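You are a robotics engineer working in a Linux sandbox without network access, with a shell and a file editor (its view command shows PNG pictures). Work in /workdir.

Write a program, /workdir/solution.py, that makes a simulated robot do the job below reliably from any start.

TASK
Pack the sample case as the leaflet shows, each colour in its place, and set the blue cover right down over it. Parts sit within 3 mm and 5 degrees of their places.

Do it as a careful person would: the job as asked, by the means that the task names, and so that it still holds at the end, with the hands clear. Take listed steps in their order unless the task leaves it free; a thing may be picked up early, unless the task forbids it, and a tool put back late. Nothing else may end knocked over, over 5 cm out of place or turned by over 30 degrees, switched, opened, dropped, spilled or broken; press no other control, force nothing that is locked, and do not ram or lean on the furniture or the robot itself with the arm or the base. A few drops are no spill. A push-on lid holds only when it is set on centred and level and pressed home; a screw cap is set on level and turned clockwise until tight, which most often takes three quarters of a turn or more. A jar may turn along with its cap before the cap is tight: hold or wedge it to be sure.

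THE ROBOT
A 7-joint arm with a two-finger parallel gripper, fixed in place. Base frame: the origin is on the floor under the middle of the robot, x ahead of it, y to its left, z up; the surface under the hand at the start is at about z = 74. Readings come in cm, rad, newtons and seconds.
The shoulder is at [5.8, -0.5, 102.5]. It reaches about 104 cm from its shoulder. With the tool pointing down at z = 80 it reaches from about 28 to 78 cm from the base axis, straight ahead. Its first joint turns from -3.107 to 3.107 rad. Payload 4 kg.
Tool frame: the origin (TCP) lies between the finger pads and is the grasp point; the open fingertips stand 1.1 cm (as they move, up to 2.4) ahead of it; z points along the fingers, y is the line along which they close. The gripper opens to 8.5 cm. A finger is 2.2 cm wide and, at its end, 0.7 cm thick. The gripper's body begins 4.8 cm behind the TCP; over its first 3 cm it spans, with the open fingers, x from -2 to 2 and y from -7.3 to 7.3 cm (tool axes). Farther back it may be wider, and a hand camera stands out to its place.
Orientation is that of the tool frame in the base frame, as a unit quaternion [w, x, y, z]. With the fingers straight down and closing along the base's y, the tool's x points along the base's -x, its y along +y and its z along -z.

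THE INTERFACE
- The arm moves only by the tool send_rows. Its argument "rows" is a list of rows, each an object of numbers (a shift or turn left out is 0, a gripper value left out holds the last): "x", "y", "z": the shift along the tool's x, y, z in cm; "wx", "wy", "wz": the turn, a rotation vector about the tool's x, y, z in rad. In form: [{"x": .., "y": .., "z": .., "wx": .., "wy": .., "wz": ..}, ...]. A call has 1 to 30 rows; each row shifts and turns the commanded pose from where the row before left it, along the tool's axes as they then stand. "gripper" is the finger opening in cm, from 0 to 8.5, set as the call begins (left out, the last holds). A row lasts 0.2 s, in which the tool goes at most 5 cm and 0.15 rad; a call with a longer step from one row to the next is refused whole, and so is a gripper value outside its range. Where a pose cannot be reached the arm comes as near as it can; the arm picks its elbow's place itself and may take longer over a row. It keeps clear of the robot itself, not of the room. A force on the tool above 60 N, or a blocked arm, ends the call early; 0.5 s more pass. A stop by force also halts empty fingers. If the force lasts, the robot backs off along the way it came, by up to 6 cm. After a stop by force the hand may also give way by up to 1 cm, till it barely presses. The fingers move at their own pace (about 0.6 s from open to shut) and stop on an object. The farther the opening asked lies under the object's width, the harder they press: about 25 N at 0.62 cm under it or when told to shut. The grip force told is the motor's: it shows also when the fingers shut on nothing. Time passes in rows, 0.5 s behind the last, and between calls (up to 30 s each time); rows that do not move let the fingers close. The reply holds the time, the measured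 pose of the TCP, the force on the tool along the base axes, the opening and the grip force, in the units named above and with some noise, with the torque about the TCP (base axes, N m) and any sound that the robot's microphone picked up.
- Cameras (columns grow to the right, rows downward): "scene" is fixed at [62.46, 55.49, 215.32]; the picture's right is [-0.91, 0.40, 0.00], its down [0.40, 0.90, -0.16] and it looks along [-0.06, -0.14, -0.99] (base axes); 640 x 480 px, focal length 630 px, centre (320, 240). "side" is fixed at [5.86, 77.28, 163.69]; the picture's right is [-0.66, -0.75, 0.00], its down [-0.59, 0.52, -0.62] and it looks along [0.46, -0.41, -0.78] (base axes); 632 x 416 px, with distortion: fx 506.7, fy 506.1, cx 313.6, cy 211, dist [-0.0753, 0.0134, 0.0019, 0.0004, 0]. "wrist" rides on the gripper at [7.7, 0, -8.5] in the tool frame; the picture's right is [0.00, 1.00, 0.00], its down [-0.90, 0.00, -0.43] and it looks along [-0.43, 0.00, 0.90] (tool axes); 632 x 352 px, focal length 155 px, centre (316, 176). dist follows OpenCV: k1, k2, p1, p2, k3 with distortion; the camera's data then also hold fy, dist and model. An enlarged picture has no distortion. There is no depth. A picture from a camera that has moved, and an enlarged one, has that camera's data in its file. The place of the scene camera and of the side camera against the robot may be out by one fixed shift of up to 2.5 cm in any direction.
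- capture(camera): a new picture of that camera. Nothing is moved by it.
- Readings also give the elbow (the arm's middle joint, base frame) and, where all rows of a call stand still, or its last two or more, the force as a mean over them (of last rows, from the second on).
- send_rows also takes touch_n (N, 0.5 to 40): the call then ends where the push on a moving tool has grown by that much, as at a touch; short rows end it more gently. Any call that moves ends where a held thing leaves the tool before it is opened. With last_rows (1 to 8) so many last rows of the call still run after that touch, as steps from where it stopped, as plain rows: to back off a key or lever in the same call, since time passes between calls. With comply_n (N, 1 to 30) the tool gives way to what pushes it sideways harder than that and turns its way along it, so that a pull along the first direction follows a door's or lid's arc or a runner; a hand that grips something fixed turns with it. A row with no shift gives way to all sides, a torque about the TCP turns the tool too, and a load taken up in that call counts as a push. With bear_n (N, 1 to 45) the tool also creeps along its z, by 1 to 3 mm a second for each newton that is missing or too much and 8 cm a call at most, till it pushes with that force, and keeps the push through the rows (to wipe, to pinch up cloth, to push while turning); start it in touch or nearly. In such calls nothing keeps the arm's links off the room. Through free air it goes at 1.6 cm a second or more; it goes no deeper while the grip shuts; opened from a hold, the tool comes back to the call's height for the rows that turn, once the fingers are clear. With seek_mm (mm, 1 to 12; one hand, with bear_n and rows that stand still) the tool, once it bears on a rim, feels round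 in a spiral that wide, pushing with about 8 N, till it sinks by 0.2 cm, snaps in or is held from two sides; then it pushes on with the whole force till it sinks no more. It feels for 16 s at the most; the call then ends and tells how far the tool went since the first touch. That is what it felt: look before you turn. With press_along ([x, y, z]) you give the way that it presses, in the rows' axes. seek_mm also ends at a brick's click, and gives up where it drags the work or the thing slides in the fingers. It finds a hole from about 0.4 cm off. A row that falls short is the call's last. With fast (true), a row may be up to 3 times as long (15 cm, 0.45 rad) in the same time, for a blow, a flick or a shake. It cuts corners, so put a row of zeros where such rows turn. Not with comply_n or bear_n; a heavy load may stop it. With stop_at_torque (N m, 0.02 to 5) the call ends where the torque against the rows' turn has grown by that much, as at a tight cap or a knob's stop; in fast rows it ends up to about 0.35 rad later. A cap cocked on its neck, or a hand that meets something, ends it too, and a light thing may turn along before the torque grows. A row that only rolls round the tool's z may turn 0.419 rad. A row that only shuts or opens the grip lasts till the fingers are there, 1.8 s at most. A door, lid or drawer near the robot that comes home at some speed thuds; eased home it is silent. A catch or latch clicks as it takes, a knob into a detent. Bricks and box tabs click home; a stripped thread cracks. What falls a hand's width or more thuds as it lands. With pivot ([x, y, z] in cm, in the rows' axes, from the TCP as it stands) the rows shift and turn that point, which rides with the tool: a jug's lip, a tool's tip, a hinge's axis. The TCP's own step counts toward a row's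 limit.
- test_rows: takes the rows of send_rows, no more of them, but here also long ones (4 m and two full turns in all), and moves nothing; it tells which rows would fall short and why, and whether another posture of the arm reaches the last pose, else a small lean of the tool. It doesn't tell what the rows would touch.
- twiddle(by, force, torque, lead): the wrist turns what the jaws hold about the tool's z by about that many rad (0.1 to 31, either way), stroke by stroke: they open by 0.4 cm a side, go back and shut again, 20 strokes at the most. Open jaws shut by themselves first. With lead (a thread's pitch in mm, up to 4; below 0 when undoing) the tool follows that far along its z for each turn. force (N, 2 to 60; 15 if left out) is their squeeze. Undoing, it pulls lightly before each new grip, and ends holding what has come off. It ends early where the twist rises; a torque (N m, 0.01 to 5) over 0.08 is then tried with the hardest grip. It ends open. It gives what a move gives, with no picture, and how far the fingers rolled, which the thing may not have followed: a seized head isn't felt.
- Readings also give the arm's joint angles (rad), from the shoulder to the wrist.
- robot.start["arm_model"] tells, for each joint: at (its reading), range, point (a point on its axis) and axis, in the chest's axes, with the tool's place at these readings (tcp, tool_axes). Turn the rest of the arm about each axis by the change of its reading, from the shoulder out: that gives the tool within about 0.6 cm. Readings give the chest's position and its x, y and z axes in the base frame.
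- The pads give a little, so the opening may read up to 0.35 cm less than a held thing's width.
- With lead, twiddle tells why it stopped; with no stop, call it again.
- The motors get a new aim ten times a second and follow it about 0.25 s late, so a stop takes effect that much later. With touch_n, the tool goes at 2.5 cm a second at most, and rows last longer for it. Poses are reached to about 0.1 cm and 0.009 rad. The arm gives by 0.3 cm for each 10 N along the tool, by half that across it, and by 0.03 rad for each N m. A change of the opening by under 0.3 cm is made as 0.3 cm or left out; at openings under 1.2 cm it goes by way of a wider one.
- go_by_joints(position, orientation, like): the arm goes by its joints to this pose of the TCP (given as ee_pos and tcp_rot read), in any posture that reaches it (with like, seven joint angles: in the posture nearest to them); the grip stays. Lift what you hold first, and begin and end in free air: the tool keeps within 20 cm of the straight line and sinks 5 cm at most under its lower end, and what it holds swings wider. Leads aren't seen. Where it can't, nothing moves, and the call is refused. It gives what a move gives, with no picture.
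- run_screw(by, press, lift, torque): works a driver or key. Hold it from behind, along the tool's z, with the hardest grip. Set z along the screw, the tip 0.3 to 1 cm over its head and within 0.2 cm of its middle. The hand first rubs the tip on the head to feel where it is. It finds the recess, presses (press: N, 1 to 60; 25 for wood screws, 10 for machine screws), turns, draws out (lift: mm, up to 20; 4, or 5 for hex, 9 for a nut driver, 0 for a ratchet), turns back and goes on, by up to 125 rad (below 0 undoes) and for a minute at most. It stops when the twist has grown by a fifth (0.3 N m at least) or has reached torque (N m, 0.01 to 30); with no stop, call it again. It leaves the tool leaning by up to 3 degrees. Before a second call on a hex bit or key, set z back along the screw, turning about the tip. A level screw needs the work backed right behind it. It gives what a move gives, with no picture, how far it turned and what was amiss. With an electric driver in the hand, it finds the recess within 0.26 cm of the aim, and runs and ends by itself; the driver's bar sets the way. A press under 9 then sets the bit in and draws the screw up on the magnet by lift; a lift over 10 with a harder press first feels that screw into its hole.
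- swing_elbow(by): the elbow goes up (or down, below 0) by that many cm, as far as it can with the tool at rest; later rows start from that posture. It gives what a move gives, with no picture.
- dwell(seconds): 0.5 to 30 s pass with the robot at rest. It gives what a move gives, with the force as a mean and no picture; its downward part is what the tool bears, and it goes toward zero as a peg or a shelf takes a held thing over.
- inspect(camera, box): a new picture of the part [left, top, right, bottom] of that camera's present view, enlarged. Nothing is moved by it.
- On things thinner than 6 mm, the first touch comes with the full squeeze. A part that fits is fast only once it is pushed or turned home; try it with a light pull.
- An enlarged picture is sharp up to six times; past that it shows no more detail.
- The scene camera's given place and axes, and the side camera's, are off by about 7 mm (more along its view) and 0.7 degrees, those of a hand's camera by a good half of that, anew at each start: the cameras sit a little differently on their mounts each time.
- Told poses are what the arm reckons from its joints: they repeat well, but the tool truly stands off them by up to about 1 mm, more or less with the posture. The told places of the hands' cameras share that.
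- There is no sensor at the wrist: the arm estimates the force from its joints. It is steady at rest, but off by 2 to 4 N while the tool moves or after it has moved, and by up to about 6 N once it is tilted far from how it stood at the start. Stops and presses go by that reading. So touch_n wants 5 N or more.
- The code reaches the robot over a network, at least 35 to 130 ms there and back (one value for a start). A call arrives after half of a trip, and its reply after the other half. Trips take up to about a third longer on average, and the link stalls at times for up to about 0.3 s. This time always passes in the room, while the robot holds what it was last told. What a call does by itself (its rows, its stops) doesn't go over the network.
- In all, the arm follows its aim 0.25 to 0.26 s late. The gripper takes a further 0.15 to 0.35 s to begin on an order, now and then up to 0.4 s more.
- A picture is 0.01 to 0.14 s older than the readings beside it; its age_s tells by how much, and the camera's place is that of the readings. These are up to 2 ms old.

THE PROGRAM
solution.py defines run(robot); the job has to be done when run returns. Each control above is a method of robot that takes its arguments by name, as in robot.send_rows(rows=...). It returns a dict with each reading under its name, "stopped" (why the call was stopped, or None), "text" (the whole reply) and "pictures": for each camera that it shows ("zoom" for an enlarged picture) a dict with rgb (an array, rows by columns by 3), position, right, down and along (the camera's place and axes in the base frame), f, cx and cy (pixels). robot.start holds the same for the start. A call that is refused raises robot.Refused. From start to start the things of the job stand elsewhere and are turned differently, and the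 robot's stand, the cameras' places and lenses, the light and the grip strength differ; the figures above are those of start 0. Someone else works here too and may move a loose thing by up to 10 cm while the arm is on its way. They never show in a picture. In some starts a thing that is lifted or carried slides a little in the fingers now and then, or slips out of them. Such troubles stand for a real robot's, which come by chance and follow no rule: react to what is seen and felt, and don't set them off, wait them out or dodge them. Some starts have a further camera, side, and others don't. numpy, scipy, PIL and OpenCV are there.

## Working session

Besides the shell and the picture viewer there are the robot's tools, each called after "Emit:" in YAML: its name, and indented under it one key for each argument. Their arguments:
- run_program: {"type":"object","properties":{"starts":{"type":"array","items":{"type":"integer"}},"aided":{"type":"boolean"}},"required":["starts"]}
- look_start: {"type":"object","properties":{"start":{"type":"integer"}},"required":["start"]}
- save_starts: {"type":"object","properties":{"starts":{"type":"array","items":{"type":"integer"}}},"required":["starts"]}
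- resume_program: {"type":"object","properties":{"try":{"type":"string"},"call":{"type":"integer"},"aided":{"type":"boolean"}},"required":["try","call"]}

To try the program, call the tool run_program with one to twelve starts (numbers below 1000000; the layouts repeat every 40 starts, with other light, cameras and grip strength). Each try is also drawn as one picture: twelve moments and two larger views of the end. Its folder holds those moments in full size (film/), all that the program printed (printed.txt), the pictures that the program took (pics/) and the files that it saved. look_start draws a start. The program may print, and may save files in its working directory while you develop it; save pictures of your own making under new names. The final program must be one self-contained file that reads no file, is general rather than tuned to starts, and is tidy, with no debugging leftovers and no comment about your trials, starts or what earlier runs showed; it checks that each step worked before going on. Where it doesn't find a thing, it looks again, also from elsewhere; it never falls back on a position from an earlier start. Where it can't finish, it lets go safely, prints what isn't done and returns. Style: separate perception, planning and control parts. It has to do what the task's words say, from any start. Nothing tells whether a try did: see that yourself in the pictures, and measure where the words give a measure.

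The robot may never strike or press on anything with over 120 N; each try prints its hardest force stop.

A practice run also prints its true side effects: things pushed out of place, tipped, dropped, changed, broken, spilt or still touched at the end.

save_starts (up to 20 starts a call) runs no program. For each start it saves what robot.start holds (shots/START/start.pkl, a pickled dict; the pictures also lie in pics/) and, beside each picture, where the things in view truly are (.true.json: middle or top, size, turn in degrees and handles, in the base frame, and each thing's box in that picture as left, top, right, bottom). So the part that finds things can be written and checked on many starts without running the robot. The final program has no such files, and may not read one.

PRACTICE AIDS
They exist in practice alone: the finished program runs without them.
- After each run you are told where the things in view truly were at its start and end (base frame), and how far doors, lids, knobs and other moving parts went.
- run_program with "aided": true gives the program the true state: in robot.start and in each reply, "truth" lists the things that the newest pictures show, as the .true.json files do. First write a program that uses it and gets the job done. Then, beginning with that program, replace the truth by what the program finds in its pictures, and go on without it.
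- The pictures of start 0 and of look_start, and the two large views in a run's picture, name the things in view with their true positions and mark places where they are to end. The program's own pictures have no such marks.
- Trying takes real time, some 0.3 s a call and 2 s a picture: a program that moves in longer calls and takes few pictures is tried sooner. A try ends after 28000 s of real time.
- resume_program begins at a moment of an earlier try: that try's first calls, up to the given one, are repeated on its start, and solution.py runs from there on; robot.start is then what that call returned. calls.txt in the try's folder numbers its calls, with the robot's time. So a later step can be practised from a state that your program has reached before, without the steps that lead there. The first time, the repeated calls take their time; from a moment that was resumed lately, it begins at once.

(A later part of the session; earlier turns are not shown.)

```bash
cd /workdir && cat src/c_view.py
```

```text
# =============================================================================
# Perception: searching and fitting shapes in pictures
# =============================================================================

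MOUNT = pose((7.686, 0.0, -8.5), turn((0, -0.44506, 0)) @ turn((0, 0, np.pi / 2)))


class View:
    """A picture with the place of its camera and the parts of the hand that are in its way."""

    def __init__(self, picture, mount_error=np.zeros(6), opening=None):
        left, _, right = np.linalg.svd([picture["right"], picture["down"], picture["along"]])
        self.told = pose(picture["position"], (left @ right).T)
        self.focal = float(picture["f"])
        self.centre = np.array([picture["cx"], picture["cy"]], float)
        colours = cv2.GaussianBlur(np.asarray(picture["rgb"], np.float32) / 255, (0, 0), 0.8)
        self.tones, self.hsv = np.sqrt(colours), cv2.cvtColor(colours, cv2.COLOR_RGB2HSV)
        self.colours, self.size = colours, np.array(colours.shape[1::-1])
        self.hand = self.told @ inverse(MOUNT)
        shapes = [] if opening is None else finger_solids(opening) + body_solids(opening)[:6]
        self.screens = [shape.moved(self.hand) for shape in shapes]
        self._layers = {}
        self.correct(mount_error)

    def correct(self, mount_error):
        self.frame = nudged(self.told, mount_error)
        self.eye = self.frame[:3, 3]

    def project(self, points):
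        local = (points - self.eye) @ self.frame[:3, :3]
        return self.centre + self.focal * local[..., :2] / np.maximum(local[..., 2:], 1e-2)

    def pixels_per_cm(self, point):
        return self.focal / max((point - self.eye) @ self.frame[:3, 2], 1.0)

    @staticmethod
    def sample(image, pixels):
        """The image's values at an array of pixel places with two leading axes; 0 outside."""
        where = np.clip(pixels - 0.5, -1e4, 1e4).astype(np.float32)
        return np.concatenate([cv2.remap(image, where[first:first + 30000], None, cv2.INTER_LINEAR)
                               for first in range(0, len(where), 30000)])

    def colour_at(self, points):
        """The middling hue, saturation and value of the points."""
        colour = np.median(self.sample(self.colours, self.project(points)[None]), 1, keepdims=True)
        return cv2.cvtColor(colour, cv2.COLOR_RGB2HSV)[0, 0]

    def likeness(self, shade):
        if shade not in self._layers:
            self._layers[shade] = likeness(self.hsv, shade).astype(np.float32)
        return self._layers[shade]

    def slopes(self, blur):
        """The steps in tone along the columns and along the rows, at a blur in pixels."""
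        blur = 2 ** (round(2 * np.log2(max(blur, 0.7))) / 2)
        if blur not in self._layers:
            soft = cv2.GaussianBlur(self.tones, (0, 0), blur) * np.float32(np.hypot(blur, 1) / 3.2)
            self._layers[blur] = [cv2.Sobel(soft, -1, 1, 0), cv2.Sobel(soft, -1, 0, 1)]
        return self._layers[blur]

    def frames(self, points, border=3):
        pixels = self.project(points)
        return ((pixels > border) & (pixels < self.size - border)).all(-1)

    def unhidden(self, points, solids, margin=0.12):
        seen = np.ones(len(points), bool)
        for solid in solids:
            if solid.may_hide(self.eye, points):
                seen &= ~solid.hides(self.eye, points, margin)
        return seen

    def shown(self, swatch, shape, others):
        """The points of a swatch that tell something: in sight on the shape, or well beside it."""
        points, normals = swatch[:, :3], swatch[:, 3:]
        facing = (unit(self.eye - points) * normals).sum(1) > 0.3
        beyond = self.eye + 3 * (points - self.eye)
        telling = np.where(normals.any(1), facing & self.unhidden(points, shape.solids, -0.05),
                           self.unhidden(beyond, shape.solids, 0.2))
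        return points[telling & self.unhidden(points, others)]

    def outline(self, shape, others=()):
        """The edges of a placed shape that face the camera: points, their normals in the
        picture, the changes of colour across them, and which of them nothing else hides."""
        points, along, side, rounding, contrast = np.split(shape.edges, [3, 6, 9, 10], axis=1)
        sight = points - self.eye
        across = np.cross(along, sight)
        span = np.linalg.norm(across, axis=1, keepdims=True)
        across = unit(across) * np.sign((across * side).sum(1, keepdims=True))
        normals = unit((across @ self.frame[:3, :3])[:, :2])
        squarely = (across * side).sum(1)
        graze = np.clip(rounding / np.maximum(span, 1e-6), 0, 0.9)
        points = points + rounding * (np.sqrt(1 - graze ** 2) * across
                                      - graze * unit(sight - (sight * along).sum(1)[:, None] * along))
        keep = np.where(rounding[:, 0] > 0, squarely > 0.707, (squarely > 0.2) | ~contrast.any(1))
        keep &= span[:, 0] > 0.15 * np.linalg.norm(sight, axis=1)
        keep &= self.unhidden(points + np.minimum(0.45 * rounding, 0.15) * across,
                              shape.solids, -0.04)
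        return points[keep], normals[keep], contrast[keep], self.unhidden(points[keep], others)


def strength(steps, contrast):
    """How much steps in tone look like an edge with the expected change of colour."""
    known = contrast.any(-1)
    return np.where(known, (steps * contrast).sum(-1), np.linalg.norm(steps, axis=-1))


def colour_match(view, shape, shifts, others=()):
    """For each shift of a placed shape, how well its swatches agree with the picture."""
    sums = {1: [0.0, 0], -1: [0.0, 0]}
    for shade, sign, swatch in shape.swatches:
        points = view.shown(swatch, shape, others)
        if len(shifts) == 1:
            points = points[view.frames(points + shifts)]
        if len(points):
            values = view.sample(view.likeness(shade), view.project(shifts[:, None] + points))
            sums[sign][0] += values.mean(1)
            sums[sign][1] += 1
    good, bad = (total / max(count, 1) for total, count in sums.values())
    return good * (1 - 0.6 * bad) + np.zeros(len(shifts))


def edge_match(view, shape, shifts, blur, others=(), crossing=None):
    """For each shift of a placed shape, how much of its outline the picture shows.

    With crossing, only those edges count that run across that direction in the picture.
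    """
    points, normals, contrast, seen = view.outline(shape, others)
    if crossing is not None:
        ways = unit(view.project(points + 0.1 * crossing) - view.project(points))
        seen &= view.frames(points) & (np.abs((ways * normals).sum(1)) > 0.7)
    pick = np.flatnonzero(seen)[::max(1, seen.sum() // 120)]
    if len(pick) < (8 if crossing is None else 5):
        return np.zeros(len(shifts))
    pixels = view.project(shifts[:, None] + points[pick])
    columns, rows = (view.sample(slope, pixels) for slope in
                     view.slopes(blur * view.pixels_per_cm(points[pick].mean(0))))
    x, y = normals[pick].T[:, :, None].astype(np.float32)
    across = np.maximum(strength(x * columns + y * rows, contrast[pick].astype(np.float32)), 0)
    along = np.linalg.norm(y * columns - x * rows, axis=-1)
    return (np.maximum(across - 0.7 * along, 0) / (across + 0.12)).mean(1)


def hunt(view, shape, frames, shifts, step, others=(), count=1, apart=0.8):
    """The likeliest poses among all shifts of all frames, best first and well apart."""
    middle = shifts.mean(0)
    shifts = shifts - middle
    rated = []
    for frame in frames:
        frame = pose(middle) @ frame
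        placed = shape.moved(frame)
        colour = colour_match(view, placed, shifts, others)
        keep = np.argsort(-colour)[:250]
        rated.append((frame, placed, keep, colour[keep]))
    bar = max(0.12, 0.6 * max(colour[0] for *_, colour in rated))
    found, each = [], 8 if len(frames) < 200 else 1
    for frame, placed, keep, colour in rated:
        keep, colour = keep[colour > bar], colour[colour > bar]
        if len(keep):
            score = np.sqrt(colour) * edge_match(view, placed, shifts[keep], 0.7 * step, others)
            found += [(score[k], pose(shifts[keep[k]]) @ frame) for k in np.argsort(-score)[:each]]
    best = []
    for score, frame in sorted(found, key=lambda entry: -entry[0]):
        if len(best) < count and all(np.abs(frame - other).max() > apart for _, other in best):
            best.append((score, frame))
    return best


def slid(view, shape, frame, axes, leeway):
    """The likeliest pose of a shape that may have slid from frame along x and down z of axes."""
    steps = lattice(np.arange(-0.6, 0.61, 0.05), [0], np.arange(-0.25, 0.25, 0.05))
    shifts, options = steps @ axes.T, []
    for drop in np.arange(0, 2.6, 0.5):
        lower = pose(drop * axes[:, 2]) @ frame
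        placed = shape.moved(lower)
        rarity = np.log1p(((steps + drop * UP)[:, ::2] / leeway) ** 2) @ (0.1, 0.03)
        scores = (edge_match(view, placed, shifts, 0.07, view.screens, UP)
                  * np.sqrt(colour_match(view, placed, shifts, view.screens)) - rarity)
        options.append((scores.max(), pose(shifts[scores.argmax()]) @ lower))
    return max(options, key=lambda option: option[0])[1]


def find_edges(view, points, normals, contrast, reach):
    """How far along its normal each point's edge lies in the picture, and if one was found."""
    ticks = np.arange(-np.ceil(reach) - 1.5, np.ceil(reach) + 1.6, 0.5)
    across = view.project(points)[:, None] + ticks[:, None] * normals[:, None]
    sideways = normals[:, None, ::-1] * (1, -1)
    profile = sum(view.sample(view.tones, across + k * sideways) for k in (-2, -0.7, 0.7, 2)) / 4
    steps = strength(profile[:, 4:] - profile[:, :-4], contrast[:, None])
    before, peak, after, ticks = steps[:, :-2], steps[:, 1:-1], steps[:, 2:], ticks[3:-3]
    merit = np.where((peak >= before) & (peak > after) & (peak > 0.02),
                     peak / (np.abs(peak) + 0.1) * np.exp(-0.7 * (ticks / reach) ** 2), 0)
    best = np.arange(len(points)), merit.argmax(1)
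    bend = np.minimum(before[best] - 2 * peak[best] + after[best], -1e-6)
    fine = np.clip(0.25 * (before[best] - after[best]) / bend, -0.3, 0.3)
    return ticks[best[1]] + fine, merit[best] > 0


@dataclass
class Fit:
    frame: np.ndarray
    support: float      # share of the edges in view that were found where they belong
    in_view: float      # share of the edges that are in view
    colour: float       # agreement of the colours
    edges: int = 0      # how many points of the edges are in view
    doubt: np.ndarray = None    # covariance of the pose, along the anchor's axes

    @property
    def merit(self):
        return self.support * np.sqrt(self.colour) * min(1.0, 0.4 + self.in_view)

    @property
    def found(self):
        return self.support * self.edges

    @property
    def evidence(self):
        """The edge points that were found, less half of those that were missed."""
        return self.found - 0.5 * (self.edges - self.found)


def fit(views, shape, frame, spread, others=(), reach=0.4, anchor=None):
    """Move a shape from frame until its edges lie on those in the pictures.

    spread tells how far it may move along and about the axes of anchor (its own if None).
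    """
    anchor = frame if anchor is None else anchor
    spread, home, moves = np.array(spread, float), inverse(anchor) @ frame, np.zeros(6)
    for part in (1.0, 0.7, 0.45, 0.3, 0.2, 0.2):
        current = nudged(anchor, moves * spread)
        placed = shape.moved(current @ home)
        blocks, edge_count, seen_count = [], 0, 0
        for view in views:
            points, normals, contrast, seen = view.outline(placed, [*others, *view.screens])
            seen &= view.frames(points)
            edge_count, seen_count = edge_count + len(points), seen_count + seen.sum()
            if seen.sum() < 6:
                continue
            points, normals, contrast = points[seen], normals[seen], contrast[seen]
            scale = view.pixels_per_cm(points.mean(0))
            pixels = max(2.0, part * reach * scale)
            offsets, found = find_edges(view, points, normals, contrast, pixels)
            local, here = place(inverse(current), points), view.project(points)
            rates = [((view.project(place(nudged(current, 1e-3 * step), local)) - here)
                      * normals).sum(1) * 1e3 for step in np.diag(spread)]
            noise = np.full(len(points), max(0.5, 0.25 * pixels))
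            limit = np.full(len(points), max(1.3, 0.06 * scale))
            blocks.append(np.column_stack([*rates, offsets, noise, limit])[found])
        if not blocks or sum(map(len, blocks)) < 6:
            return Fit(frame, 0.0, 0.0, 0.0)
        table = np.vstack(blocks)
        rates, (offsets, noise, limit), step = table[:, :6], table[:, 6:].T, np.zeros(6)
        for _ in range(6):
            weights = 0.25 / (noise ** 2 + (offsets - rates @ step) ** 2)
            doubt = np.linalg.inv(rates.T * weights @ rates + np.eye(6))
            step = doubt @ (rates.T * weights @ offsets - moves)
        moves += step
    frame = nudged(anchor, moves * spread) @ home
    placed = shape.moved(frame)
    colour = max(colour_match(view, placed, np.zeros((1, 3)), [*others, *view.screens])[0]
                 for view in views)
    return Fit(frame, (np.abs(offsets - rates @ step) < limit).sum() / seen_count,
               seen_count / edge_count, colour, seen_count, doubt * np.outer(spread, spread))
```

```bash
cd /workdir && cat src/d_scene.py
```

```text
# =============================================================================
# Perception: what is where
# =============================================================================

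ON_ITS_SIDE = turn((np.pi / 2, 0, 0))
# How a thing may rest on a level face: its frame, and the turn after which it looks the same.
RESTS = {
    "case": [(np.eye(4), 2 * np.pi)], "leaflet": [(np.eye(4), 2 * np.pi)],
    "rack": [(np.eye(4), np.pi)], "cover": [(np.eye(4), np.pi)],
    "bobbin": [(np.eye(4), 0), (pose(SIZES["bobbin"][0] / 2 * UP, ON_ITS_SIDE), np.pi)],
    "reel": [(np.eye(4), 0), (pose(SIZES["reel"][0] / 2 * UP, ON_ITS_SIDE), np.pi)],
    "card": [(np.eye(4), np.pi), (pose(SIZES["card"][1] / 2 * UP, ON_ITS_SIDE), 2 * np.pi)]}
SURE = 0.4                                      # the merit from which a fit is believed
# How far a held thing is likely to be off, sideways and downward: as a rule, and after a touch.
LIFTED, GAUGED = (0.12, 0.4), (0.4, 0.05)
# The spreads of the fits of a held thing that is straight, or has swung round between the pads.
STRAIGHT = (0.04, 0.05, 0.04, 0.01, 0.004, 0.01)
SWUNG = (0.4, 0.05, 0.4, 0.015, 0.15, 0.015)
# For the check of a packed thing: the spread of its fit, and how far from its place it may be.
SEAT_CHECKS = {
    "bobbin": ((0.05, 0.05, 0.15, 0.03, 0.03, 0.001), (0.3, 0.3, 0.35, 0.09, 0.09, 0.2)),
    "card": ((0.08, 0.08, 0.15, 0.04, 0.01, 0.02), (0.3, 0.3, 0.35, 0.13, 0.07, 0.09)),
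    "reel": ((0.05, 0.05, 0.15, 0.01, 0.01, 0.001), (0.3, 0.3, 0.35, 0.07, 0.07, 0.2)),
    "cover": ((0.3, 0.3, 0.3, 0.02, 0.02, 0.03), (1.0, 1.0, 0.35, 0.03, 0.02, 0.08))}
# Ways of being stuck over a seat: the rise of the thing's middle, and its turns about x and y.
JAMS = [(0.7, 0, 0), (1.4, 0, 0), (0.5, 0, -0.2), (0.5, 0, 0.2), (0.8, 0, -0.4), (0.8, 0, 0.4),
        (0.7, -0.25, 0), (0.7, 0.25, 0)]


def equivalents(kind, frame, overturned=False):
    """The frames in which a thing looks just as it does in frame."""
    frames = [frame @ upright((0, 0, 0), yaw) for yaw in
              np.linspace(0, 2 * np.pi, 24 if kind in LABELS else 2, endpoint=False)]
    if overturned and kind in LABELS:
        frames += [f @ pose(SIZES[kind][2] * UP, np.diag([1.0, -1, -1])) for f in frames]
    return frames


def best_order(colours, names):
    """The order of the names that suits the colours best, and its lead over the next best."""
    misses = {name: [-np.log(likeness(colour, name)) for colour in colours] for name in names}
    costs = sorted((sum(misses[name][i] for i, name in enumerate(order)), order)
                   for order in permutations(names))
    return costs[0][1], costs[1][0] - costs[0][0]


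def attitudes(kind):
    """Turns that cover, coarsely, every way in which a thing may have come to rest."""
    most, leans, spins = {"card": (1.57, 80, 24), "cover": (0.6, 25, 64)}.get(kind, (1.57, 150, 1))
    rest, period = RESTS[kind][-1 if kind == "card" else 0]
    for k in range(leans):
        lean = np.arccos(1 - (1 - np.cos(most)) * k / (leans - 1))
        axes = turn(lean * heading(2.4 * k))
        for spin in np.arange(0, max(period, 0.01), 2 * np.pi / spins):
            yield pose(axes=axes @ turn(spin * UP) @ rest[:3, :3])


def crossing(first, second):
    """The point nearest to two lines, each given by two points, and the gap between them."""
    ways = np.array([first[1] - first[0], second[0] - second[1]])
    along = np.linalg.lstsq(ways.T, second[0] - first[0], rcond=None)[0]
    ends = first[0] + along[0] * ways[0], second[0] - along[1] * ways[1]
    return (ends[0] + ends[1]) / 2, np.linalg.norm(ends[0] - ends[1])


def candidates(view, shape, rest, period, spots, step):
    """Scored poses of a shape that rests somewhere on a grid of spots."""
    resting = shape.moved(rest)
    shade, _, swatch = resting.swatches[0]
    hub = swatch[:, :3].mean(0)
    size = np.linalg.norm(resting.edges[:, :2] - hub[:2], axis=1).max()
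    yaws = np.linspace(0, period, max(1, int(period * size / step / 1.6)), endpoint=False)
    frames = [upright((0, 0, 0), yaw) @ pose((-hub[0], -hub[1], 0)) @ rest for yaw in yaws]
    share = view.sample(view.likeness(shade), view.project(spots + hub[2] * UP))
    share = cv2.GaussianBlur(share, (0, 0), min(0.3 * size, 2.0) / step)
    count, labels = cv2.connectedComponents((share > 0.25).astype(np.uint8))
    patches = sorted(range(1, count), key=lambda label: -share[labels == label].max())
    return [entry for label in patches[:8]
            for entry in hunt(view, shape, frames, spots[labels == label], step, count=2)]


class Scene:
    """What is known of the things on the table."""

    def __init__(self):
        self.table = NOMINAL_TABLE
        self.area = None                        # half planes round the part of the table in use
        self.leaflet, self.case = Thing("leaflet"), Thing("case")
        self.cover, self.rack = Thing("cover"), Thing("rack")
        self.parts = [Thing(kind, colour) for kind in PALETTE for colour in PALETTE[kind]]
        self.things = [self.leaflet, self.case, self.cover, self.rack, *self.parts]

    def solids(self, *left_out):
        left_out += tuple(part for part in self.parts if part.lost)
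        return [solid for thing in self.things if thing not in left_out
                for solid in thing.solids()]

    def still_to_pack(self):
        """The things that are not in their places yet, in the leaflet's order."""
        parts = sorted(self.parts, key=lambda part: (list(PALETTE).index(part.kind), part.seat or 0))
        return [thing for thing in (*parts, self.cover) if not thing.packed]

    def cover_off_table(self):
        return place(self.cover.frame, self.cover.middle)[2] > self.table + self.cover.middle[2] + 0.4

    def leaning_cards(self):
        return [part for part in self.parts
                if part.kind == "card" and part.packed and lean_of(part.frame) > 0.05]

    def riders(self, thing):
        return [other for other in self.things if other.packed and thing is self.case]

    def covered_by(self, thing):
        return [part for part in self.parts if part.packed and thing is self.cover]

    def put(self, thing, frame):
        for rider in self.riders(thing):
            rider.frame = frame @ inverse(thing.frame) @ rider.frame
        thing.frame, thing.lost = frame, False

    def rack_seats(self):
        return [upright((x, 0, RACK_FLOOR), np.pi / 2) for x in RACK_SLOTS]

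    def free_rack_seat(self):
        cards = [part.frame[:3, 3] for part in self.parts if part.kind == "card"]
        return max(self.rack_seats(), key=lambda seat: np.linalg.norm(
            cards - (self.rack.frame @ seat)[:3, 3], axis=1).min())

    def _looks(self, thing):
        """The thing's shape with what it carries, and the solids of all else."""
        shape, riders = thing.shape, self.riders(thing)
        for rider in riders:
            shape += rider.shape.moved(inverse(thing.frame) @ rider.frame)
        if thing is self.rack:
            for seat in self.rack_seats():
                shape += shape_of("card").moved(seat)
            riders = [part for part in self.parts if part.kind == "card"]
        return shape, self.solids(thing, *riders)

    def _named(self, view, thing, frame):
        """Whether the thing's colour suits what is seen at frame better than its fellows'."""
        if not thing.colour:
            return True
        placed, hiding = thing.shape.moved(frame), [*self.solids(thing), *view.screens]
        points = view.shown(placed.swatches[0][2], placed, hiding)
        points = points[view.frames(points)]
        if not len(points):
            return False
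        colour = view.colour_at(points)
        return max(PALETTE[thing.kind], key=lambda name: likeness(colour, name)) == thing.colour

    def _fit_resting(self, views, thing, frame, reach, slack):
        shape, others = self._looks(thing)
        middle = place(frame, shape.solids[0].frame[:3, 3])
        return fit(views, shape, frame, (1, 1, slack, 0.02 * slack, 0.02 * slack, 0.2), others,
                   reach, pose(middle))

    def _sightings(self, views, thing, near, radius):
        """What looks like the thing resting on the table, best first: score, frame and view."""
        shape, _ = self._looks(thing)
        ticks = np.arange(-radius, radius, thing.grain)
        middle = (0, 0) if near is None else near[:2]
        spots = np.dstack([*np.meshgrid(middle[0] + ticks, middle[1] + ticks),
                           np.full((len(ticks),) * 2, self.table)])
        found = []
        for view in views:
            shown = view.frames(spots[::8, ::8], -40) & (
                np.linalg.norm(spots[::8, ::8] - view.eye, axis=2) < 90)
            if shown.any():
                rows, columns = (slice(max(0, 8 * k.min() - 8), 8 * k.max() + 8)
                                 for k in np.nonzero(shown))
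                found += [(score, frame, view) for rest, period in RESTS[thing.kind]
                          for score, frame in candidates(view, shape, rest, period,
                                                         spots[rows, columns], thing.grain)]
        return sorted(found, key=lambda entry: -entry[0])

    def can_rest(self, thing, frame):
        """Whether the thing, at frame, would lie on something, and not inside anything."""
        skin = place(frame, skin_of(thing.shape.solids, 1.5))
        height = skin[:, 2].min() - self.table
        if thing not in self.parts:
            return height > -1.0
        gap = clearance(skin, self.solids(thing, self.leaflet))
        return (height > -1.0 and -0.75 < gap and min(height, gap) < 0.8
                and clearance(skin, self.leaflet.solids()) > -0.2)

    def search(self, views, thing, near=None, radius=110.0, slack=0.05, sure=SURE):
        """Find a thing that rests on the table. slack is the doubt about the camera's height."""
        best = None
        for _, frame, view in self._sightings(views, thing, near, radius)[:6]:
            result = self._fit_resting([view], thing, frame, 1.5 * thing.grain, slack)
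            if (result.merit > (best.merit if best else sure) and result.in_view > 0.5
                    and self._named(view, thing, result.frame)
                    and self.can_rest(thing, result.frame)):
                best = result
        if best:
            self.put(thing, best.frame)
        return best

    def suspects(self, view, thing, near=None, radius=110.0):
        """Points, likeliest first, in line with which the view may show a thing that has fallen."""
        lookalikes = [solid for other in self.things if other is not thing
                      and (other.shade == thing.shade or other is self.leaflet)
                      for solid in other.solids()]
        points = []
        for score, frame, _ in self._sightings([view], thing, near, radius):
            point = place(frame, thing.middle)
            if (score > 0.1 and view.frames(point) and view.unhidden(point[None], lookalikes, -0.3)[0]
                    and all(np.linalg.norm(point - other) > 2.5 for other in points)):
                points.append(point)
        return points

    def search_fallen(self, views, thing, near):
        """Find a thing that lies near a point in any way at all, from views of several sides."""
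        lines = [[(view.eye, point) for point in self.suspects(view, thing, near, 16.0)[:3]]
                 for view in views]
        meetings = [(gap + i + j, point) for first, second in permutations(lines, 2)
                    for (i, a), (j, b) in product(enumerate(first), enumerate(second))
                    for point, gap in [crossing(a, b)] if gap < 10 * thing.grain
                    and self.table - 1.5 < point[2] < self.table + 16]
        points = []
        for _, point in sorted(meetings, key=lambda meeting: meeting[0]):
            if all(np.linalg.norm(point - other) > 2.0 for other in points):
                points.append(point)
        points, best = [*points[:3], near], None
        while points and not (best and best.support > 0.78):
            result = self._fit_fallen(views, thing, points.pop(0))
            if result and (best is None or result.merit > best.merit + 0.02):
                best = result
                points.insert(0, place(best.frame, thing.middle))
        if best is None or best.support < 0.65:
            return None
        self.put(thing, self._bedded(views, thing, best).frame)
        return best

    def _bedded(self, views, thing, result):
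        """The fit with the thing flat on the face that it nearly rests on, if that suits too."""
        frame, up = max(((frame, frame[:3, :3] @ rest[2, :3]) for rest, _ in RESTS[thing.kind]
                         for frame in equivalents(thing.kind, result.frame, True)),
                        key=lambda option: option[1][2])
        axes = turn(np.cross(up, UP)) @ frame[:3, :3]
        frame = pose(place(frame, thing.middle), axes) @ pose(-thing.middle)
        lowest = place(frame, skin_of(thing.shape.solids, 0.5))[:, 2].min()
        levels = np.array([0, RACK_FLOOR, PLINTH[2], RACK[2], DECK, SIZES["cover"][2]])
        lift = min(self.table + levels - lowest, key=abs)
        if up[2] < 0.985 or abs(lift) > 0.3:
            return result
        flat = self._fit_resting(views, thing, raised(frame, lift), 0.3, 0.03)
        return flat if flat.found > 0.88 * result.found else result

    def _fit_fallen(self, views, thing, point):
        shape, others, grain = thing.shape, self.solids(thing), 1.2 * thing.grain
        if clearance(point, self.case.solids() + self.rack.solids()) < 4.5:     # wood all round it
            shape = replace(shape, swatches=[s for s in shape.swatches if s[:2] != ("wood", -1)])
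        ticks = grain * np.arange(-7, 8)
        shifts = point + lattice(ticks, ticks, [0]) @ views[0].frame[:3, :3].T
        frames = [attitude @ pose(-thing.middle) for attitude in attitudes(thing.kind)]
        rated = []
        for _, frame in hunt(views[0], shape, frames, shifts, grain, (), 150, 0.1):
            placed, middle = shape.moved(frame), place(frame, thing.middle)
            depths = np.outer(1.3 * ticks, unit(middle - views[0].eye))
            scores = sum(np.sqrt(colour_match(view, placed, depths))
                         * edge_match(view, placed, depths, 0.7 * grain) for view in views)
            rated.append((scores.max(), pose(depths[scores.argmax()]) @ frame))
        frames = [frame for _, frame in sorted(rated, key=lambda entry: -entry[0])[:12]]
        if thing.frame is not None and np.linalg.norm(place(thing.frame, thing.middle) - point) < 3:
            frames.append(thing.frame)
        results = []
        for frame in frames:
            for reach in (2.0 * grain, 0.8 * grain):
                result = fit(views, shape, frame, (1, 1, 1, 0.2, 0.2, 0.2), others, reach,
                             pose(place(frame, thing.middle)))
                frame = result.frame
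            if (result.merit > SURE and result.support > 0.5 and self.can_rest(thing, frame)
                    and self._named(views[0], thing, frame)):
                results.append(result)
        return max(results, key=lambda result: result.merit, default=None)

    def search_all(self, views, things, slack):
        """Search for the things, and tell which of them are still missing."""
        for thing in things:
            if thing.frame is None and thing.kind == "card" and self.rack.frame is not None:
                self.search_rack(views)
            elif thing.frame is None:
                self.search(views, thing, slack=slack)
        return [thing for thing in things if thing.frame is None]

    def search_rack(self, views):
        """Tell which card stands in which slot of the rack."""
        seats = [self.rack.frame @ seat for seat in self.rack_seats()]
        colours = []
        for seat in seats:
            points = place(seat, lattice((-1.5, -0.5, 0.5, 1.5), [0], (4.6, 5.0, 5.4)))
            shown = [view for view in views if view.frames(points).all()]
            if not shown:
                return
            colours.append(max(shown, key=lambda v: unit(v.eye - points[0])[2]).colour_at(points))
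        order, _ = best_order(colours, PALETTE["card"])
        for card in self.parts:
            if card.kind == "card":
                self.put(card, seats[order.index(card.colour)])

    def share_in_view(self, view, thing):
        shape, others = self._looks(thing)
        points, _, _, seen = view.outline(shape.moved(thing.frame), [*others, *view.screens])
        return (seen & view.frames(points)).sum() / max(len(points), 1)

    def confirm(self, view, thing, reach=0.6):
        """Look for a thing where it is thought to be, and bring that up to date if it is there."""
        if thing.kind == "card" and lean_of(thing.frame) < 0.3:
            result = fit([view], thing.shape, thing.frame, (0.12, 0.15, 0.03, 0.06, 0.01, 0.04),
                         self.solids(thing), reach)
        else:
            result = self._fit_resting([view], thing, thing.frame, reach, 0.03)
        if result.support < 0.5 or result.in_view < 0.08 or result.merit < 0.8 * SURE:
            return None
        self.put(thing, result.frame)
        return result

    def refine(self, view, thing):
        """Sharpen the place of a thing that was just seen, from a close view of a bit of it.

        Tells whether the view agrees that it is still there.
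        """
        shape, others = self._looks(thing)
        result = fit([view], shape, thing.frame, (0.15, 0.15, 0.01, 0.0003, 0.0003, 0.004), others, 0.3)
        if result.support >= 0.5:
            self.put(thing, result.frame)
        return result.support >= 0.5 or result.in_view < 0.05

    def is_home(self, thing, frame):
        """Whether the thing, at frame, sits in its place in the case."""
        seat = self.case.frame @ thing.seat_in_case()
        error = min((step_between(seat, same) for same in equivalents(thing.kind, frame, True)),
                    key=lambda step: np.linalg.norm(step[3:]))
        error[2] = max(error[2], 0.0)
        return (np.abs(error) < SEAT_CHECKS[thing.kind][1]).all()

    def seated(self, views, thing):
        """Whether a thing is seen in its place in the case. If so, its frame is updated."""
        seat = self.case.frame @ thing.seat_in_case()
        others = self.solids(thing, *self.covered_by(thing))
        leans = (0, -0.08, 0.08) if thing.kind == "card" else [0]
        result = max((fit(views, thing.shape, nudged(seat, np.r_[0, 0, 0, lean, 0, 0]),
                          SEAT_CHECKS[thing.kind][0], others, 0.5) for lean in leans),
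                     key=lambda result: result.support)
        if result.support < 0.5 or result.colour < 0.3 or not self.is_home(thing, result.frame):
            return False
        for jam in JAMS:
            middle = nudged(seat @ pose(thing.middle), np.r_[0, 0, jam, 0])
            rival = fit(views, thing.shape, middle @ pose(-thing.middle),
                        (0.3, 0.15, 0.3, 0.05, 0.1, 0.02), others, 0.5, middle)
            if (rival.evidence > result.evidence + 0.2 * result.edges
                    and not self.is_home(thing, rival.frame)):
                return False
        thing.frame = result.frame
        return True

    def in_hand(self, view, thing, grasp, leeway):
        """Where a held thing is: it may have slid between the pads, or at worst swung round."""
        expected, level = view.hand @ inverse(grasp.hand), hand_axes(hand_angles(view.hand)[0], 0)
        moved, steady = (fit([view], thing.shape, frame, STRAIGHT, (), 0.2,
                             pose(place(frame, grasp.contact), level))
                         for frame in (slid(view, thing.shape, expected, level, leeway), expected))
        straight = steady if steady.support > moved.support + 0.05 else moved
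        if straight.support >= 0.55:
            return straight
        pads = pose(place(expected, grasp.contact), view.hand[:3, :3])
        ticks = np.arange(-2.0, 2.1, 0.2)
        frames = [nudged(pads, np.r_[0, 0, 0, 0, angle, 0]) @ inverse(pads) @ expected
                  for angle in np.linspace(-0.6, 0.6, 21)]
        found = hunt(view, thing.shape, frames, lattice(ticks, [0], ticks) @ pads[:3, :3].T, 0.2,
                     view.screens, 3)
        swung = max((fit([view], thing.shape, frame, SWUNG, (), 0.4, pads)
                     for _, frame in [(0, expected), *found]), key=lambda result: result.evidence)
        return swung if swung.evidence > straight.evidence + 0.22 * straight.edges else straight

    def read_leaflet(self, views):
        """Give each part the place that the leaflet draws it in. Tells whether that was clear."""
        result = fit(views, self.leaflet.shape, self.leaflet.frame,
                     (1, 1, 0.3, 0.02, 0.01, 0.05), (), 0.8)
        if result.support < 0.7:
            return False
        self.leaflet.frame = result.frame
        sheet, grid = result.frame @ SHEET_ON_EASEL, lattice(*[np.linspace(-1, 1, 7)] * 2, [0])
        for kind, (spots, half) in SHEET_PARTS.items():
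            colours = []
            for spot in spots:
                points = place(sheet, grid * (*half, 0) + (*spot, 0))
                shown = [view for view in views
                         if (view.frames(points) & view.unhidden(points, view.screens)).all()]
                if not shown:
                    return False
                colours.append(max(shown, key=lambda view: view.focal).colour_at(points))
            order, lead = best_order(colours, PALETTE[kind])
            if lead < 1.0:
                return False
            for part in self.parts:
                if part.kind == kind:
                    part.seat = order.index(part.colour)
        return True


def calibrate(views, scene):
    """The hand camera's true seat, the table's height and the case's pose, from several views."""
    shape, others = scene.case.shape, scene.solids(scene.case)
    sightings = []
    for view in views:
        result = fit([view], shape, scene.case.frame, (2, 2, 2, 0.05, 0.05, 0.1), others, 1.0)
        result = fit([view], shape, result.frame, (2, 2, 2, 0.05, 0.05, 0.1), others, 0.2)
        if result.support > 0.6 and result.in_view > 0.5:
            doubt = result.doubt + np.diag([0.04] * 3 + [0.0015] * 3) ** 2
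            sightings.append((view.told, inverse(view.frame) @ result.frame,
                              np.linalg.inv(np.linalg.cholesky(doubt))))
    if len(sightings) < 3:
        return None

    def misfit(values):
        case = upright(values[6:9], values[9])
        errors = [weight @ step_between(case, nudged(told, values[:6]) @ seen)
                  for told, seen, weight in sightings]
        return np.r_[np.ravel(errors), values[:6] / ([0.6] * 3 + [0.01] * 3), (values[8] - NOMINAL_TABLE) / 0.15]

    guess = np.r_[np.zeros(6), scene.case.frame[:3, 3], yaw_of(scene.case.frame)]
    solution = least_squares(misfit, guess, loss="soft_l1", f_scale=2.0)
    return solution.x[:6], upright(solution.x[6:9], solution.x[9]), np.abs(solution.fun).max()
```

```bash
cd /workdir && cat src/h_job.py
```

```text
class Pilot:
    """Takes the hand, and the thing it holds, about the table and clear of everything."""

    def __init__(self, hand, scene):
        self.hand, self.arm, self.scene = hand, hand.arm, scene
        self.held, self.grasp = None, None

    def held_frame(self):
        return self.hand.frame @ inverse(self.grasp.hand)

    def _skin(self):
        skin = hand_skin(self.hand.opening)
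        if self.held:
            load = place(inverse(self.grasp.hand), skin_of(self.held.shape.solids, 2.0))
            skin = np.vstack([skin, load])
        return skin

    def floor(self):
        """The height above which the hand and its load pass over everything but the leaflet."""
        tops = [self.scene.table + (7.0 if self.held is self.scene.cover else 9.2)]
        tops += [corners_of([solid])[:, 2].max()
                 for solid in self.scene.solids(self.scene.leaflet, self.held)]
        return max(tops) + 1.5

    def _headroom(self, frame, skin):
        """The cover is given a wide berth: it may have been shifted since it was last seen."""
        scene = self.scene
        berth = [replace(solid, half=solid.half + (10, 10, 0)) for solid in scene.cover.solids()]
        return headroom(place(frame, skin), scene.solids(scene.leaflet, self.held) + berth,
                        scene.table)

    def over(self, frame):
        """The frame, raised to the height for moving about. A part is carried low."""
        if self.held in self.scene.parts:
            return raised(frame, max(0.0, -self._headroom(frame, self._skin())))
        return aloft(frame, self._skin(), self.floor())

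    def rise(self, top=None):
        top = self.over(self.hand.aim) if top is None else top
        if top[2, 3] > self.hand.aim[2, 3] + 0.1:
            self.hand.follow(eased(self.hand.aim, top))

    def _ways(self, target):
        """Lists of frames that lead from above the hand to above target, best first."""
        skin, floor = self._skin(), self.floor()
        start, end = (aloft(frame, skin, floor) for frame in (self.hand.aim, target))
        for route in islice(routes(self.arm, start, end, skin, self.scene.solids(self.held),
                                   floor), 5):
            frames = [start, *route]
            if self.held in self.scene.parts:
                heights = np.array([frame[2, 3] - self._headroom(frame, skin) for frame in frames])
                heights[[0, -1]] = np.maximum(heights[[0, -1]], [self.hand.aim[2, 3], target[2, 3]])
                low = skimming(frames, heights)
                shells = np.array([place(frame, skin) for frame in low])
                if self.arm.follows(low) and clearance(shells, self.scene.leaflet.solids()) > 1.0:
                    yield low
            yield frames

    def _sweep(self, target):
        for top, *frames in self._ways(target):
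            if self.hand.can_follow([top, *frames]):
                self.rise(top)
                self.hand.follow(frames + line(frames[-1], target, 2.0))
                return True
        return False

    def _swing(self, target):
        """Go well up and then by the joints, which may change the arm's posture."""
        hand, arm, lookout = self.hand, self.arm, self.scene.table + LOOKOUT

        def stops_over(frame):
            return [arm.drawn_in(raised(frame, lift * max(0.0, lookout - frame[2, 3])), 62)
                    for lift in (1.0, 0.7, 0.4)]

        self.rise(aloft(hand.aim, self._skin(), self.floor()))
        for stop in stops_over(hand.aim):
            if hand.can_follow(line(hand.aim, stop, 2.0)):
                hand.go(stop)
                break
        for stop in sorted(stops_over(target), key=lambda stop: arm.ease(stop) < 0):
            if hand.swing_to(stop):
                hand.go(aloft(target, self._skin(), self.floor()))
                if hand.aim[2, 3] > target[2, 3] + 0.3:
                    hand.go(target)
                return True
        return False

    def travel(self, target):
        """Go up, and over everything, to the place above target."""
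        target = self.over(target)
        if np.abs(target - self.hand.aim).max() < 0.01:
            return
        in_posture = self.held or self.hand.elbow_up()
        ways = (self._sweep, self._swing) if in_posture else (self._swing, self._sweep)
        if not any(way(target) for way in ways):
            raise Trouble("the arm finds no way")

    def look_at(self, points, distance, facing=UP, spin=np.pi):
        """Bring the hand camera in front of the points and take a picture of them."""
        for scale in (1.0, 1.3, 1.7):
            for frame in viewpoints(self.arm, points, scale * distance, self.scene.solids(self.held),
                                    self.floor() + 1.0, facing, spin):
                self.travel(frame)
                return self.hand.picture(points)
        raise Trouble("there is no place to look from")


# =============================================================================
# The job
# =============================================================================


class Scout:
    """Goes and looks: keeps the scene up to date."""
    # Radius, azimuth from the middle of the work area and tilt (degrees) of the places to look from.
    SURVEY = [(40, 17, 0), (40, -38, 0), (62, -38, -22), (62, -9, -22), (62, 20, -22)]
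    WIDER = [(62, 48, -22), (42, 62, 0), (50, 5, 0), (50, -22, 0), (42, -80, 0), (62, -66, -22)]

    def __init__(self, pilot, overhead):
        self.pilot, self.hand, self.arm, self.scene = pilot, pilot.hand, pilot.arm, pilot.scene
        eye, along = np.array(overhead["position"]), np.array(overhead["along"])
        self.azimuth = self.arm.polar(eye + along * (NOMINAL_TABLE - eye[2]) / along[2])[1]
        self.sides = cycle((1.2, 1.8, 0.7))     # close looks come from other sides each time

    def _view_from(self, radius, offset, tilt):
        azimuth = self.azimuth + np.radians(offset)
        self.pilot.travel(pose(self.arm.point(radius, azimuth, self.scene.table + LOOKOUT),
                               hand_axes(azimuth + np.pi, np.radians(tilt))))
        return self.hand.picture(box=self.hand.window)

    def survey(self):
        """Find all things, and on the way find out how the hand camera really sits."""
        scene, wider = self.scene, list(self.WIDER)
        views = [self._view_from(*stop) for stop in self.SURVEY]

        def find(things, slack):
            missing = scene.search_all(views, things, slack)
            while missing and wider:
                views.append(self._view_from(*wider.pop(0)))
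                missing = scene.search_all(views[-1:], missing, slack)

        find([scene.leaflet, scene.case, scene.cover, scene.rack], 0.7)
        if scene.case.frame is None or scene.leaflet.frame is None:
            raise Trouble("the case or the leaflet was not found")
        self._calibrate(views)
        for thing in (scene.leaflet, scene.cover, scene.rack):
            if thing.frame is not None:
                scene.search(views, thing, corners_of(thing.solids()).mean(0), 14.0)
        find(scene.parts, 0.05)
        scene.area = ConvexHull(corners_of(scene.solids())[:, :2]).equations

    def _calibrate(self, survey_views):
        case, views = self.scene.case, []
        for side, spin in ((1.2, 4.4), (-1.2, 1.9), (np.pi, np.pi), (0.0, 1.0), (2.4, 5.2)):
            azimuth = self.arm.polar(case.frame[:3, 3])[1] + np.pi + side
            facing = unit(UP + 0.55 * heading(azimuth))
            views.append(self.pilot.look_at(corners_of(case.solids()), 27.0, facing, spin))
            before = case.frame
            if not self.scene.search(views[-1:], case, case.frame[:3, 3], 3.0, 0.7):
                self.find_again(case, 0.7)
            if np.linalg.norm(case.frame[:2, 3] - before[:2, 3]) > 2.0:
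                views, survey_views = views[-1:], []
        found = calibrate(views + survey_views, self.scene)
        if found is None:
            raise Trouble("the hand camera could not be calibrated")
        self.hand.mount_error, case.frame, _ = found
        self.scene.table = case.frame[2, 3]
        for view in survey_views:
            view.correct(self.hand.mount_error)

    def read_leaflet(self):
        for distance, rise, spin in ((36, 0.4, np.pi), (30, 0.0, 2.4), (42, 0.9, 3.9)):
            sheet = self.scene.leaflet.frame @ SHEET_ON_EASEL
            views = [self.pilot.look_at(place(sheet, rectangle((40, 21), (0, -2, 0))), distance,
                                        unit(sheet[:3, 2] + rise * UP), spin)]
            for size, middle in (((26, 6), (4, 5.5, 0)), ((12, 8), (-13, -8, 0))):
                views.append(self.hand.picture(place(sheet, rectangle(size, middle))))
            if self.scene.read_leaflet(views):
                return
            self.scene.search(views[:1], self.scene.leaflet, sheet[:3, 3], 25.0)
        raise Trouble("the leaflet could not be read")

    def _wide_views(self, thing):
        """Views round the place where the thing was last known, then of the whole table."""
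        if thing.frame is not None:
            last = np.r_[corners_of(thing.solids()).mean(0)[:2], self.scene.table]
            for distance, spin in ((30, np.pi), (42, 1.7), (42, 4.6)):
                yield self.pilot.look_at(last + 0.45 * distance * spokes(8), distance, UP, spin)
        for stop in self.SURVEY + self.WIDER:
            yield self._view_from(*stop)

    def _look_closely(self, thing, point):
        size = 18.0 if thing is self.scene.cover else 7.5
        azimuth, side = self.arm.polar(point)[1] + np.pi, next(self.sides)
        views = [self.pilot.look_at(point + size * spokes(8), 15 + size,
                                    unit(UP + slant * heading(azimuth + way)), np.pi + 0.9 * way)
                 for way, slant in ((0, 0), (side, 0.6), (-side, 0.6))]
        return self.scene.search_fallen(views, thing, point)

    def find_again(self, thing, slack=0.05):
        """Search till the thing is found. One that can be carried may lie anywhere and anyhow."""
        scene, checked = self.scene, []
        thing.lost = True
        for view in self._wide_views(thing):
            if thing.kind not in SIZES:
                if scene.search([view], thing, slack=slack):
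                    return
                continue
            points = [point + UP for point in scene.suspects(view, thing)
                      if self.arm.polar(point)[0] < 92][:2]
            if thing.frame is not None:
                x, y, z = place(thing.frame, thing.middle)
                points.insert(0, np.array([x, y, min(z, scene.table + 4.5)]))
            for point in points:
                if all(np.linalg.norm(point - other) > 4.0 for other in checked):
                    checked.append(point)
                    if self._look_closely(thing, point):
                        return
        raise Trouble(f"the {thing} was not found")

    def check_bulky(self):
        """See that the cover and the case, which can get in the hand's way, are where they were."""
        scene = self.scene
        for thing in (scene.cover, scene.case):
            if not (scene.cover.lost or scene.cover_off_table()):
                corners = corners_of(thing.solids())
                view = self.pilot.look_at(np.vstack([corners + 7 * way for way in spokes(4)]), 34.0)
                thing.lost = not (scene.confirm(view, thing)
                                  or scene.search([view], thing, corners.mean(0), 14.0, sure=0.65))

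    def check_round(self, thing, middle):
        """From above the thing, see that it and its loose neighbours are where they were."""
        scene = self.scene
        view = self.hand.picture(middle + (16 if thing is scene.cover else 9) * spokes(8))
        moved = [other for other in (scene.case, scene.cover, *scene.parts)
                 if other is not thing and not other.lost and not other.packed
                 and clearance(middle, other.solids()) < 10
                 and scene.share_in_view(view, other) > 0.6 and not scene.confirm(view, other)]
        if not scene.confirm(view, thing):
            moved.append(thing)
        for other in moved:
            other.lost = not scene.search([view], other, other.frame[:3, 3], 14.0, sure=0.65)
        if moved:
            raise Trouble(f"the {moved[0]} has moved")

    def check_packed(self, things):
        """Look at the case from both ends, and more closely at what is not seen in its place."""
        scene, case, views = self.scene, self.scene.case, []
        for side in (-1, 1):
            facing = unit(UP + 0.5 * side * case.frame[:3, 0] - 0.3 * case.frame[:3, 1])
            views.append(self.pilot.look_at(corners_of(case.solids() + things[-1].solids()),
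                                            30.0, facing))
        if scene.cover not in things and not any([scene.confirm(view, case) for view in views]):
            case.lost = True
            raise Trouble("the case has moved")
        for thing in things:
            if not scene.seated(views, thing):
                thing.packed, thing.lost = False, True
                found = self._look_closely(thing, place(thing.frame, thing.middle))
                thing.packed = bool(found) and scene.is_home(thing, thing.frame)


class Handler:
    """Picks things up and sets them down."""

    def __init__(self, pilot, planner, scout):
        self.pilot, self.planner, self.scout = pilot, planner, scout
        self.hand, self.scene = pilot.hand, pilot.scene
        self.leeway = LIFTED

    def _holds(self):
        width = self.pilot.grasp.width
        return abs(self.hand.opening - width + 0.1) < min(0.45, width / 2)

    def _see_hold(self, *also):
        """Picture the held thing and the points. Tells the view, and whether the hold is sound."""
        pilot, thing = self.pilot, self.pilot.held
        thing.frame = pilot.held_frame()
        view = self.hand.picture(np.vstack([corners_of(thing.solids()), *also]))
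        result, self.leeway = self.scene.in_hand(view, thing, pilot.grasp, self.leeway), LIFTED
        sound = self._holds() and result.support > 0.35
        if sound:
            thing.frame = result.frame
            pilot.grasp = replace(pilot.grasp, hand=inverse(result.frame) @ view.hand)
        return view, sound

    def _check_hold(self, *also):
        view, sound = self._see_hold(*also)
        if not sound:
            raise Trouble(f"the {self.pilot.held} is not held as it should be")
        return view

    def take(self, thing, grasp, frame):
        """Pick a thing up. frame is the one of its equivalent frames that the grasp is meant for."""
        hand, pilot = self.hand, self.pilot
        thing.frame = frame
        pilot.rise()
        hand.grip(grasp.approach)
        pilot.travel(frame @ grasp.hand)
        self.scout.check_round(thing, place(frame, grasp.contact))
        target = thing.frame @ grasp.hand
        above = aloft(target, finger_skin(grasp.approach),
                      corners_of(thing.solids())[:, 2].max() + 0.8)
        hand.go(raised(target, hand.aim[2, 3] - target[2, 3]))
        if hand.feel(above, 12, 0.5) or hand.feel(target, 10, 0.3):
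            if hand.frame[2, 3] > target[2, 3] + 0.25:
                raise Trouble(f"the fingers met something on their way to the {thing}")
            hand.go(raised(hand.frame, 0.3))
        hand.grip(0.0)
        hold = centred(inverse(hand.frame) @ thing.frame, grasp)
        pilot.held, pilot.grasp = thing, replace(grasp, hand=inverse(hold))
        if not self._holds():
            self.let_go()
            raise Trouble(f"the fingers missed the {thing}")

    def let_go(self):
        pilot = self.pilot
        pilot.held.frame, pilot.held = pilot.held_frame(), None
        self.hand.grip(min(max(pilot.grasp.release, self.hand.opening + 0.4), 8.5))
        pilot.rise()

    def stance(self, frames):
        """Of the frames for the held thing, the one that suits the hand best."""
        pilot = self.pilot
        _, frame = self.planner.best_stance(pilot.held, pilot.grasp, frames, TIGHT - 0.2)
        if frame is None:
            raise Trouble(f"the {pilot.held} cannot be set down as it is held")
        return frame

    def _approach(self, holder, seat):
        """Bring the held thing over its seat, with the holder freshly seen. Tells the way to sit."""
        pilot, scene, thing = self.pilot, self.scene, self.pilot.held
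        for _ in range(4):
            goal = self.stance(equivalents(thing.kind, holder.frame @ seat))
            stop, before = pilot.over(goal @ pilot.grasp.hand), holder.frame
            pilot.travel(self.planner.vantage(thing, pilot.grasp, holder, stop))
            view = self._check_hold(corners_of(holder.solids()))
            if not (scene.confirm(view, holder)
                    or scene.search([view], holder, holder.frame[:3, 3], 14.0)):
                self.scout.find_again(holder)
            seat = inverse(before) @ goal
            target = pilot.over(holder.frame @ seat @ pilot.grasp.hand)
            if np.abs(target - stop).max() < 0.4:
                pilot.travel(target)
                return seat
        raise Trouble(f"the {thing} could not be brought over its place")

    def _lower_into(self, holder, seat, depth, search_mm):
        """Lower the held thing by depth into its seat. Tells whether it went in."""
        hand, pilot, scene = self.hand, self.pilot, self.scene

        def target(height):
            return raised(holder.frame @ seat, height) @ pilot.grasp.hand

        def gap():
            return pilot.held_frame()[2, 3] - (holder.frame @ seat)[2, 3]

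        if not hand.feel(target(depth + 0.6), 12, 0.5):
            view = self._check_hold(place(holder.frame @ seat, 5.0 * spokes(8) + depth * UP))
            if pilot.held is not scene.cover and not scene.refine(view, holder):
                return False
            hand.go(target(depth + 0.35))
            hand.feel(target(-1.5), 8, 0.11)
            if gap() > SEATED:
                hand.seek(8, search_mm)
        if 0.35 < gap() - depth < 1.5:      # it stands on the rim, so it hangs lower than was seen
            frame = raised(pilot.held_frame(), depth - gap())
            pilot.grasp, self.leeway = replace(pilot.grasp, hand=inverse(frame) @ hand.frame), GAUGED
        return gap() < min(SUNK, depth - 0.4)

    def insert(self, holder, seat, depth):
        """Set the held thing into its seat, which is given in the holder's frame, and let go."""
        thing = self.pilot.held
        for search_mm in (2, 3, 4):
            seat = self._approach(holder, seat)
            if self._lower_into(holder, seat, depth, search_mm):
                self.let_go()
                thing.frame = holder.frame @ seat
                return
        raise Trouble(f"the {thing} would not go into its place")

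    def set_down(self, goal):
        """Stand the held thing on the table."""
        self.pilot.travel(goal @ self.pilot.grasp.hand)
        self._see_hold()
        self.put_down(goal @ self.pilot.grasp.hand)

    def put_down(self, target):
        """Lower the hand toward target till the held thing stands on something, and let go."""
        if not self.hand.feel(raised(target, 1.0), 10, 0.4):
            self.hand.feel(raised(target, -0.3), 7, 0.1)
        self.let_go()

    def free_hand(self, into_rack=True):
        """Get rid of what is held: a card goes back into the rack, anything else onto the table."""
        pilot, thing = self.pilot, self.pilot.held
        self.hand.wait(1.0)
        if self.hand.opening < min(0.45, pilot.grasp.width / 2):
            thing.lost = True
            self.let_go()
        elif into_rack and thing.kind == "card" and not self.scene.rack.lost:
            self.insert(self.scene.rack, self.scene.free_rack_seat(), RACK[2] - RACK_FLOOR)
        else:
            self.set_down(self.planner.parking(thing, pilot.grasp, pilot.held_frame()))
            thing.lost = True

    def straighten(self, card):
        """Put the fingertips on a card that leans in its slot, and draw it upright."""
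        hand, target = self.hand, self.planner.fingertips_on(card)
        self.pilot.rise()
        hand.grip(0.0)
        self.pilot.travel(target)
        if hand.feel(raised(target, 0.5), 10, 0.5) or not hand.feel(raised(target, -0.6), 6, 0.1):
            raise Trouble(f"the top of the {card} was not where it was seen")
        hand.go(pose(-0.8 * SIZES["card"][2] * card.frame[:3, 2] * (1, 1, 0)) @ hand.aim, 0.1)
        self.pilot.rise()


class Job:
    """Does what is due, step by step, till the case is packed and covered."""
    PATIENCE = 24       # steps in a row that may pass without one more thing being packed
    SETBACKS = 6        # steps in a row that may fail
    NUDGES = 8          # how often cards may be righted

    def __init__(self, robot):
        self.scene, self.hand = Scene(), Hand(robot, Arm(robot.start))
        self.planner, self.pilot = Planner(self.hand.arm, self.scene), Pilot(self.hand, self.scene)
        self.scout = Scout(self.pilot, robot.start["pictures"]["scene"])
        self.handler = Handler(self.pilot, self.planner, self.scout)
        self.failures = (Trouble, robot.Refused)
        self.setbacks, self.in_doubt, self.nudges = 0, False, 0

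    def _move(self, thing, direct=True):
        """Bring a thing to its place in the case, or to a spot from where it can be taken there."""
        scene, handler = self.scene, self.handler
        move = self.planner.next_move(thing, direct)
        if move is None:
            thing.lost = True
            raise Trouble(f"the {thing} cannot be grasped where it seems to be")
        grasp, frame, stopover = move
        handler.take(thing, grasp, frame)
        if stopover is not None:
            handler.set_down(handler.stance(equivalents(thing.kind, stopover, True)))
            return
        handler.insert(scene.case, thing.seat_in_case(), PEG[2] if thing.kind == "reel" else BLOCK[2])
        thing.packed = True
        if thing is not scene.cover:
            view = self.hand.picture(corners_of(scene.case.solids() + thing.solids()))
            if scene.confirm(view, scene.case) and scene.seated([view], thing):
                return
        self.scout.check_packed([thing])

    def _step(self):
        scene, scout, cover = self.scene, self.scout, self.scene.cover
        lost = [thing for thing in (scene.case, cover, *scene.parts) if thing.lost]
        if scene.area is None:
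            scout.survey()
        elif any(part.seat is None for part in scene.parts):
            scout.read_leaflet()
        elif self.pilot.held:
            self.handler.free_hand(into_rack=self.setbacks < 2)
        elif lost:
            scout.find_again(lost[0])
        elif self.in_doubt:
            self.in_doubt = False
            scout.check_bulky()
        elif scene.cover_off_table():
            self._move(cover, direct=False)
        elif not all(part.packed for part in scene.parts):
            self._move(scene.still_to_pack()[0])
        elif self._ready_for_cover():
            self._move(cover)

    def _ready_for_cover(self):
        """Check all parts once more, and right the cards that lean."""
        self.scout.check_packed(self.scene.parts)
        leaning = self.scene.leaning_cards()[:max(0, self.NUDGES - self.nudges)]
        for card in leaning:
            self.nudges += 1
            self.handler.straighten(card)
        return not leaning and all(part.packed for part in self.scene.parts)

    def _attempt(self, step):
        try:
            step()
            self.setbacks = 0
        except self.failures as failure:
            print(f"Setback: {failure}.")
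            self.setbacks, self.in_doubt = self.setbacks + 1, True

    def work(self):
        fewest, idle = len(self.scene.still_to_pack()), 0
        while fewest and idle < self.PATIENCE and self.setbacks < self.SETBACKS:
            self._attempt(self._step)
            left = len(self.scene.still_to_pack())
            fewest, idle = min(fewest, left), 0 if left < fewest else idle + 1

    def withdraw(self):
        """Set down whatever is still held, and take the open hand up and away."""
        pilot, hand = self.pilot, self.hand
        if pilot.held:
            self._attempt(self.handler.free_hand)
        if pilot.held:
            drop = corners_of(pilot.held.shape.solids) @ pilot.held_frame()[2, :3]
            lowest = pilot.held_frame()[2, 3] + drop.min()
            self._attempt(lambda: self.handler.put_down(raised(hand.aim, self.scene.table - lowest)))
        if not pilot.held:
            self._attempt(pilot.rise)
            self._attempt(lambda: hand.grip(8.5))


def run(robot):
    job = Job(robot)
    try:
        job.work()
    finally:
        job.withdraw()
        left = job.scene.still_to_pack()
        print(f"Not in place: {', '.join(map(str, left))}." if left
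              else "The case is packed and covered.")
```

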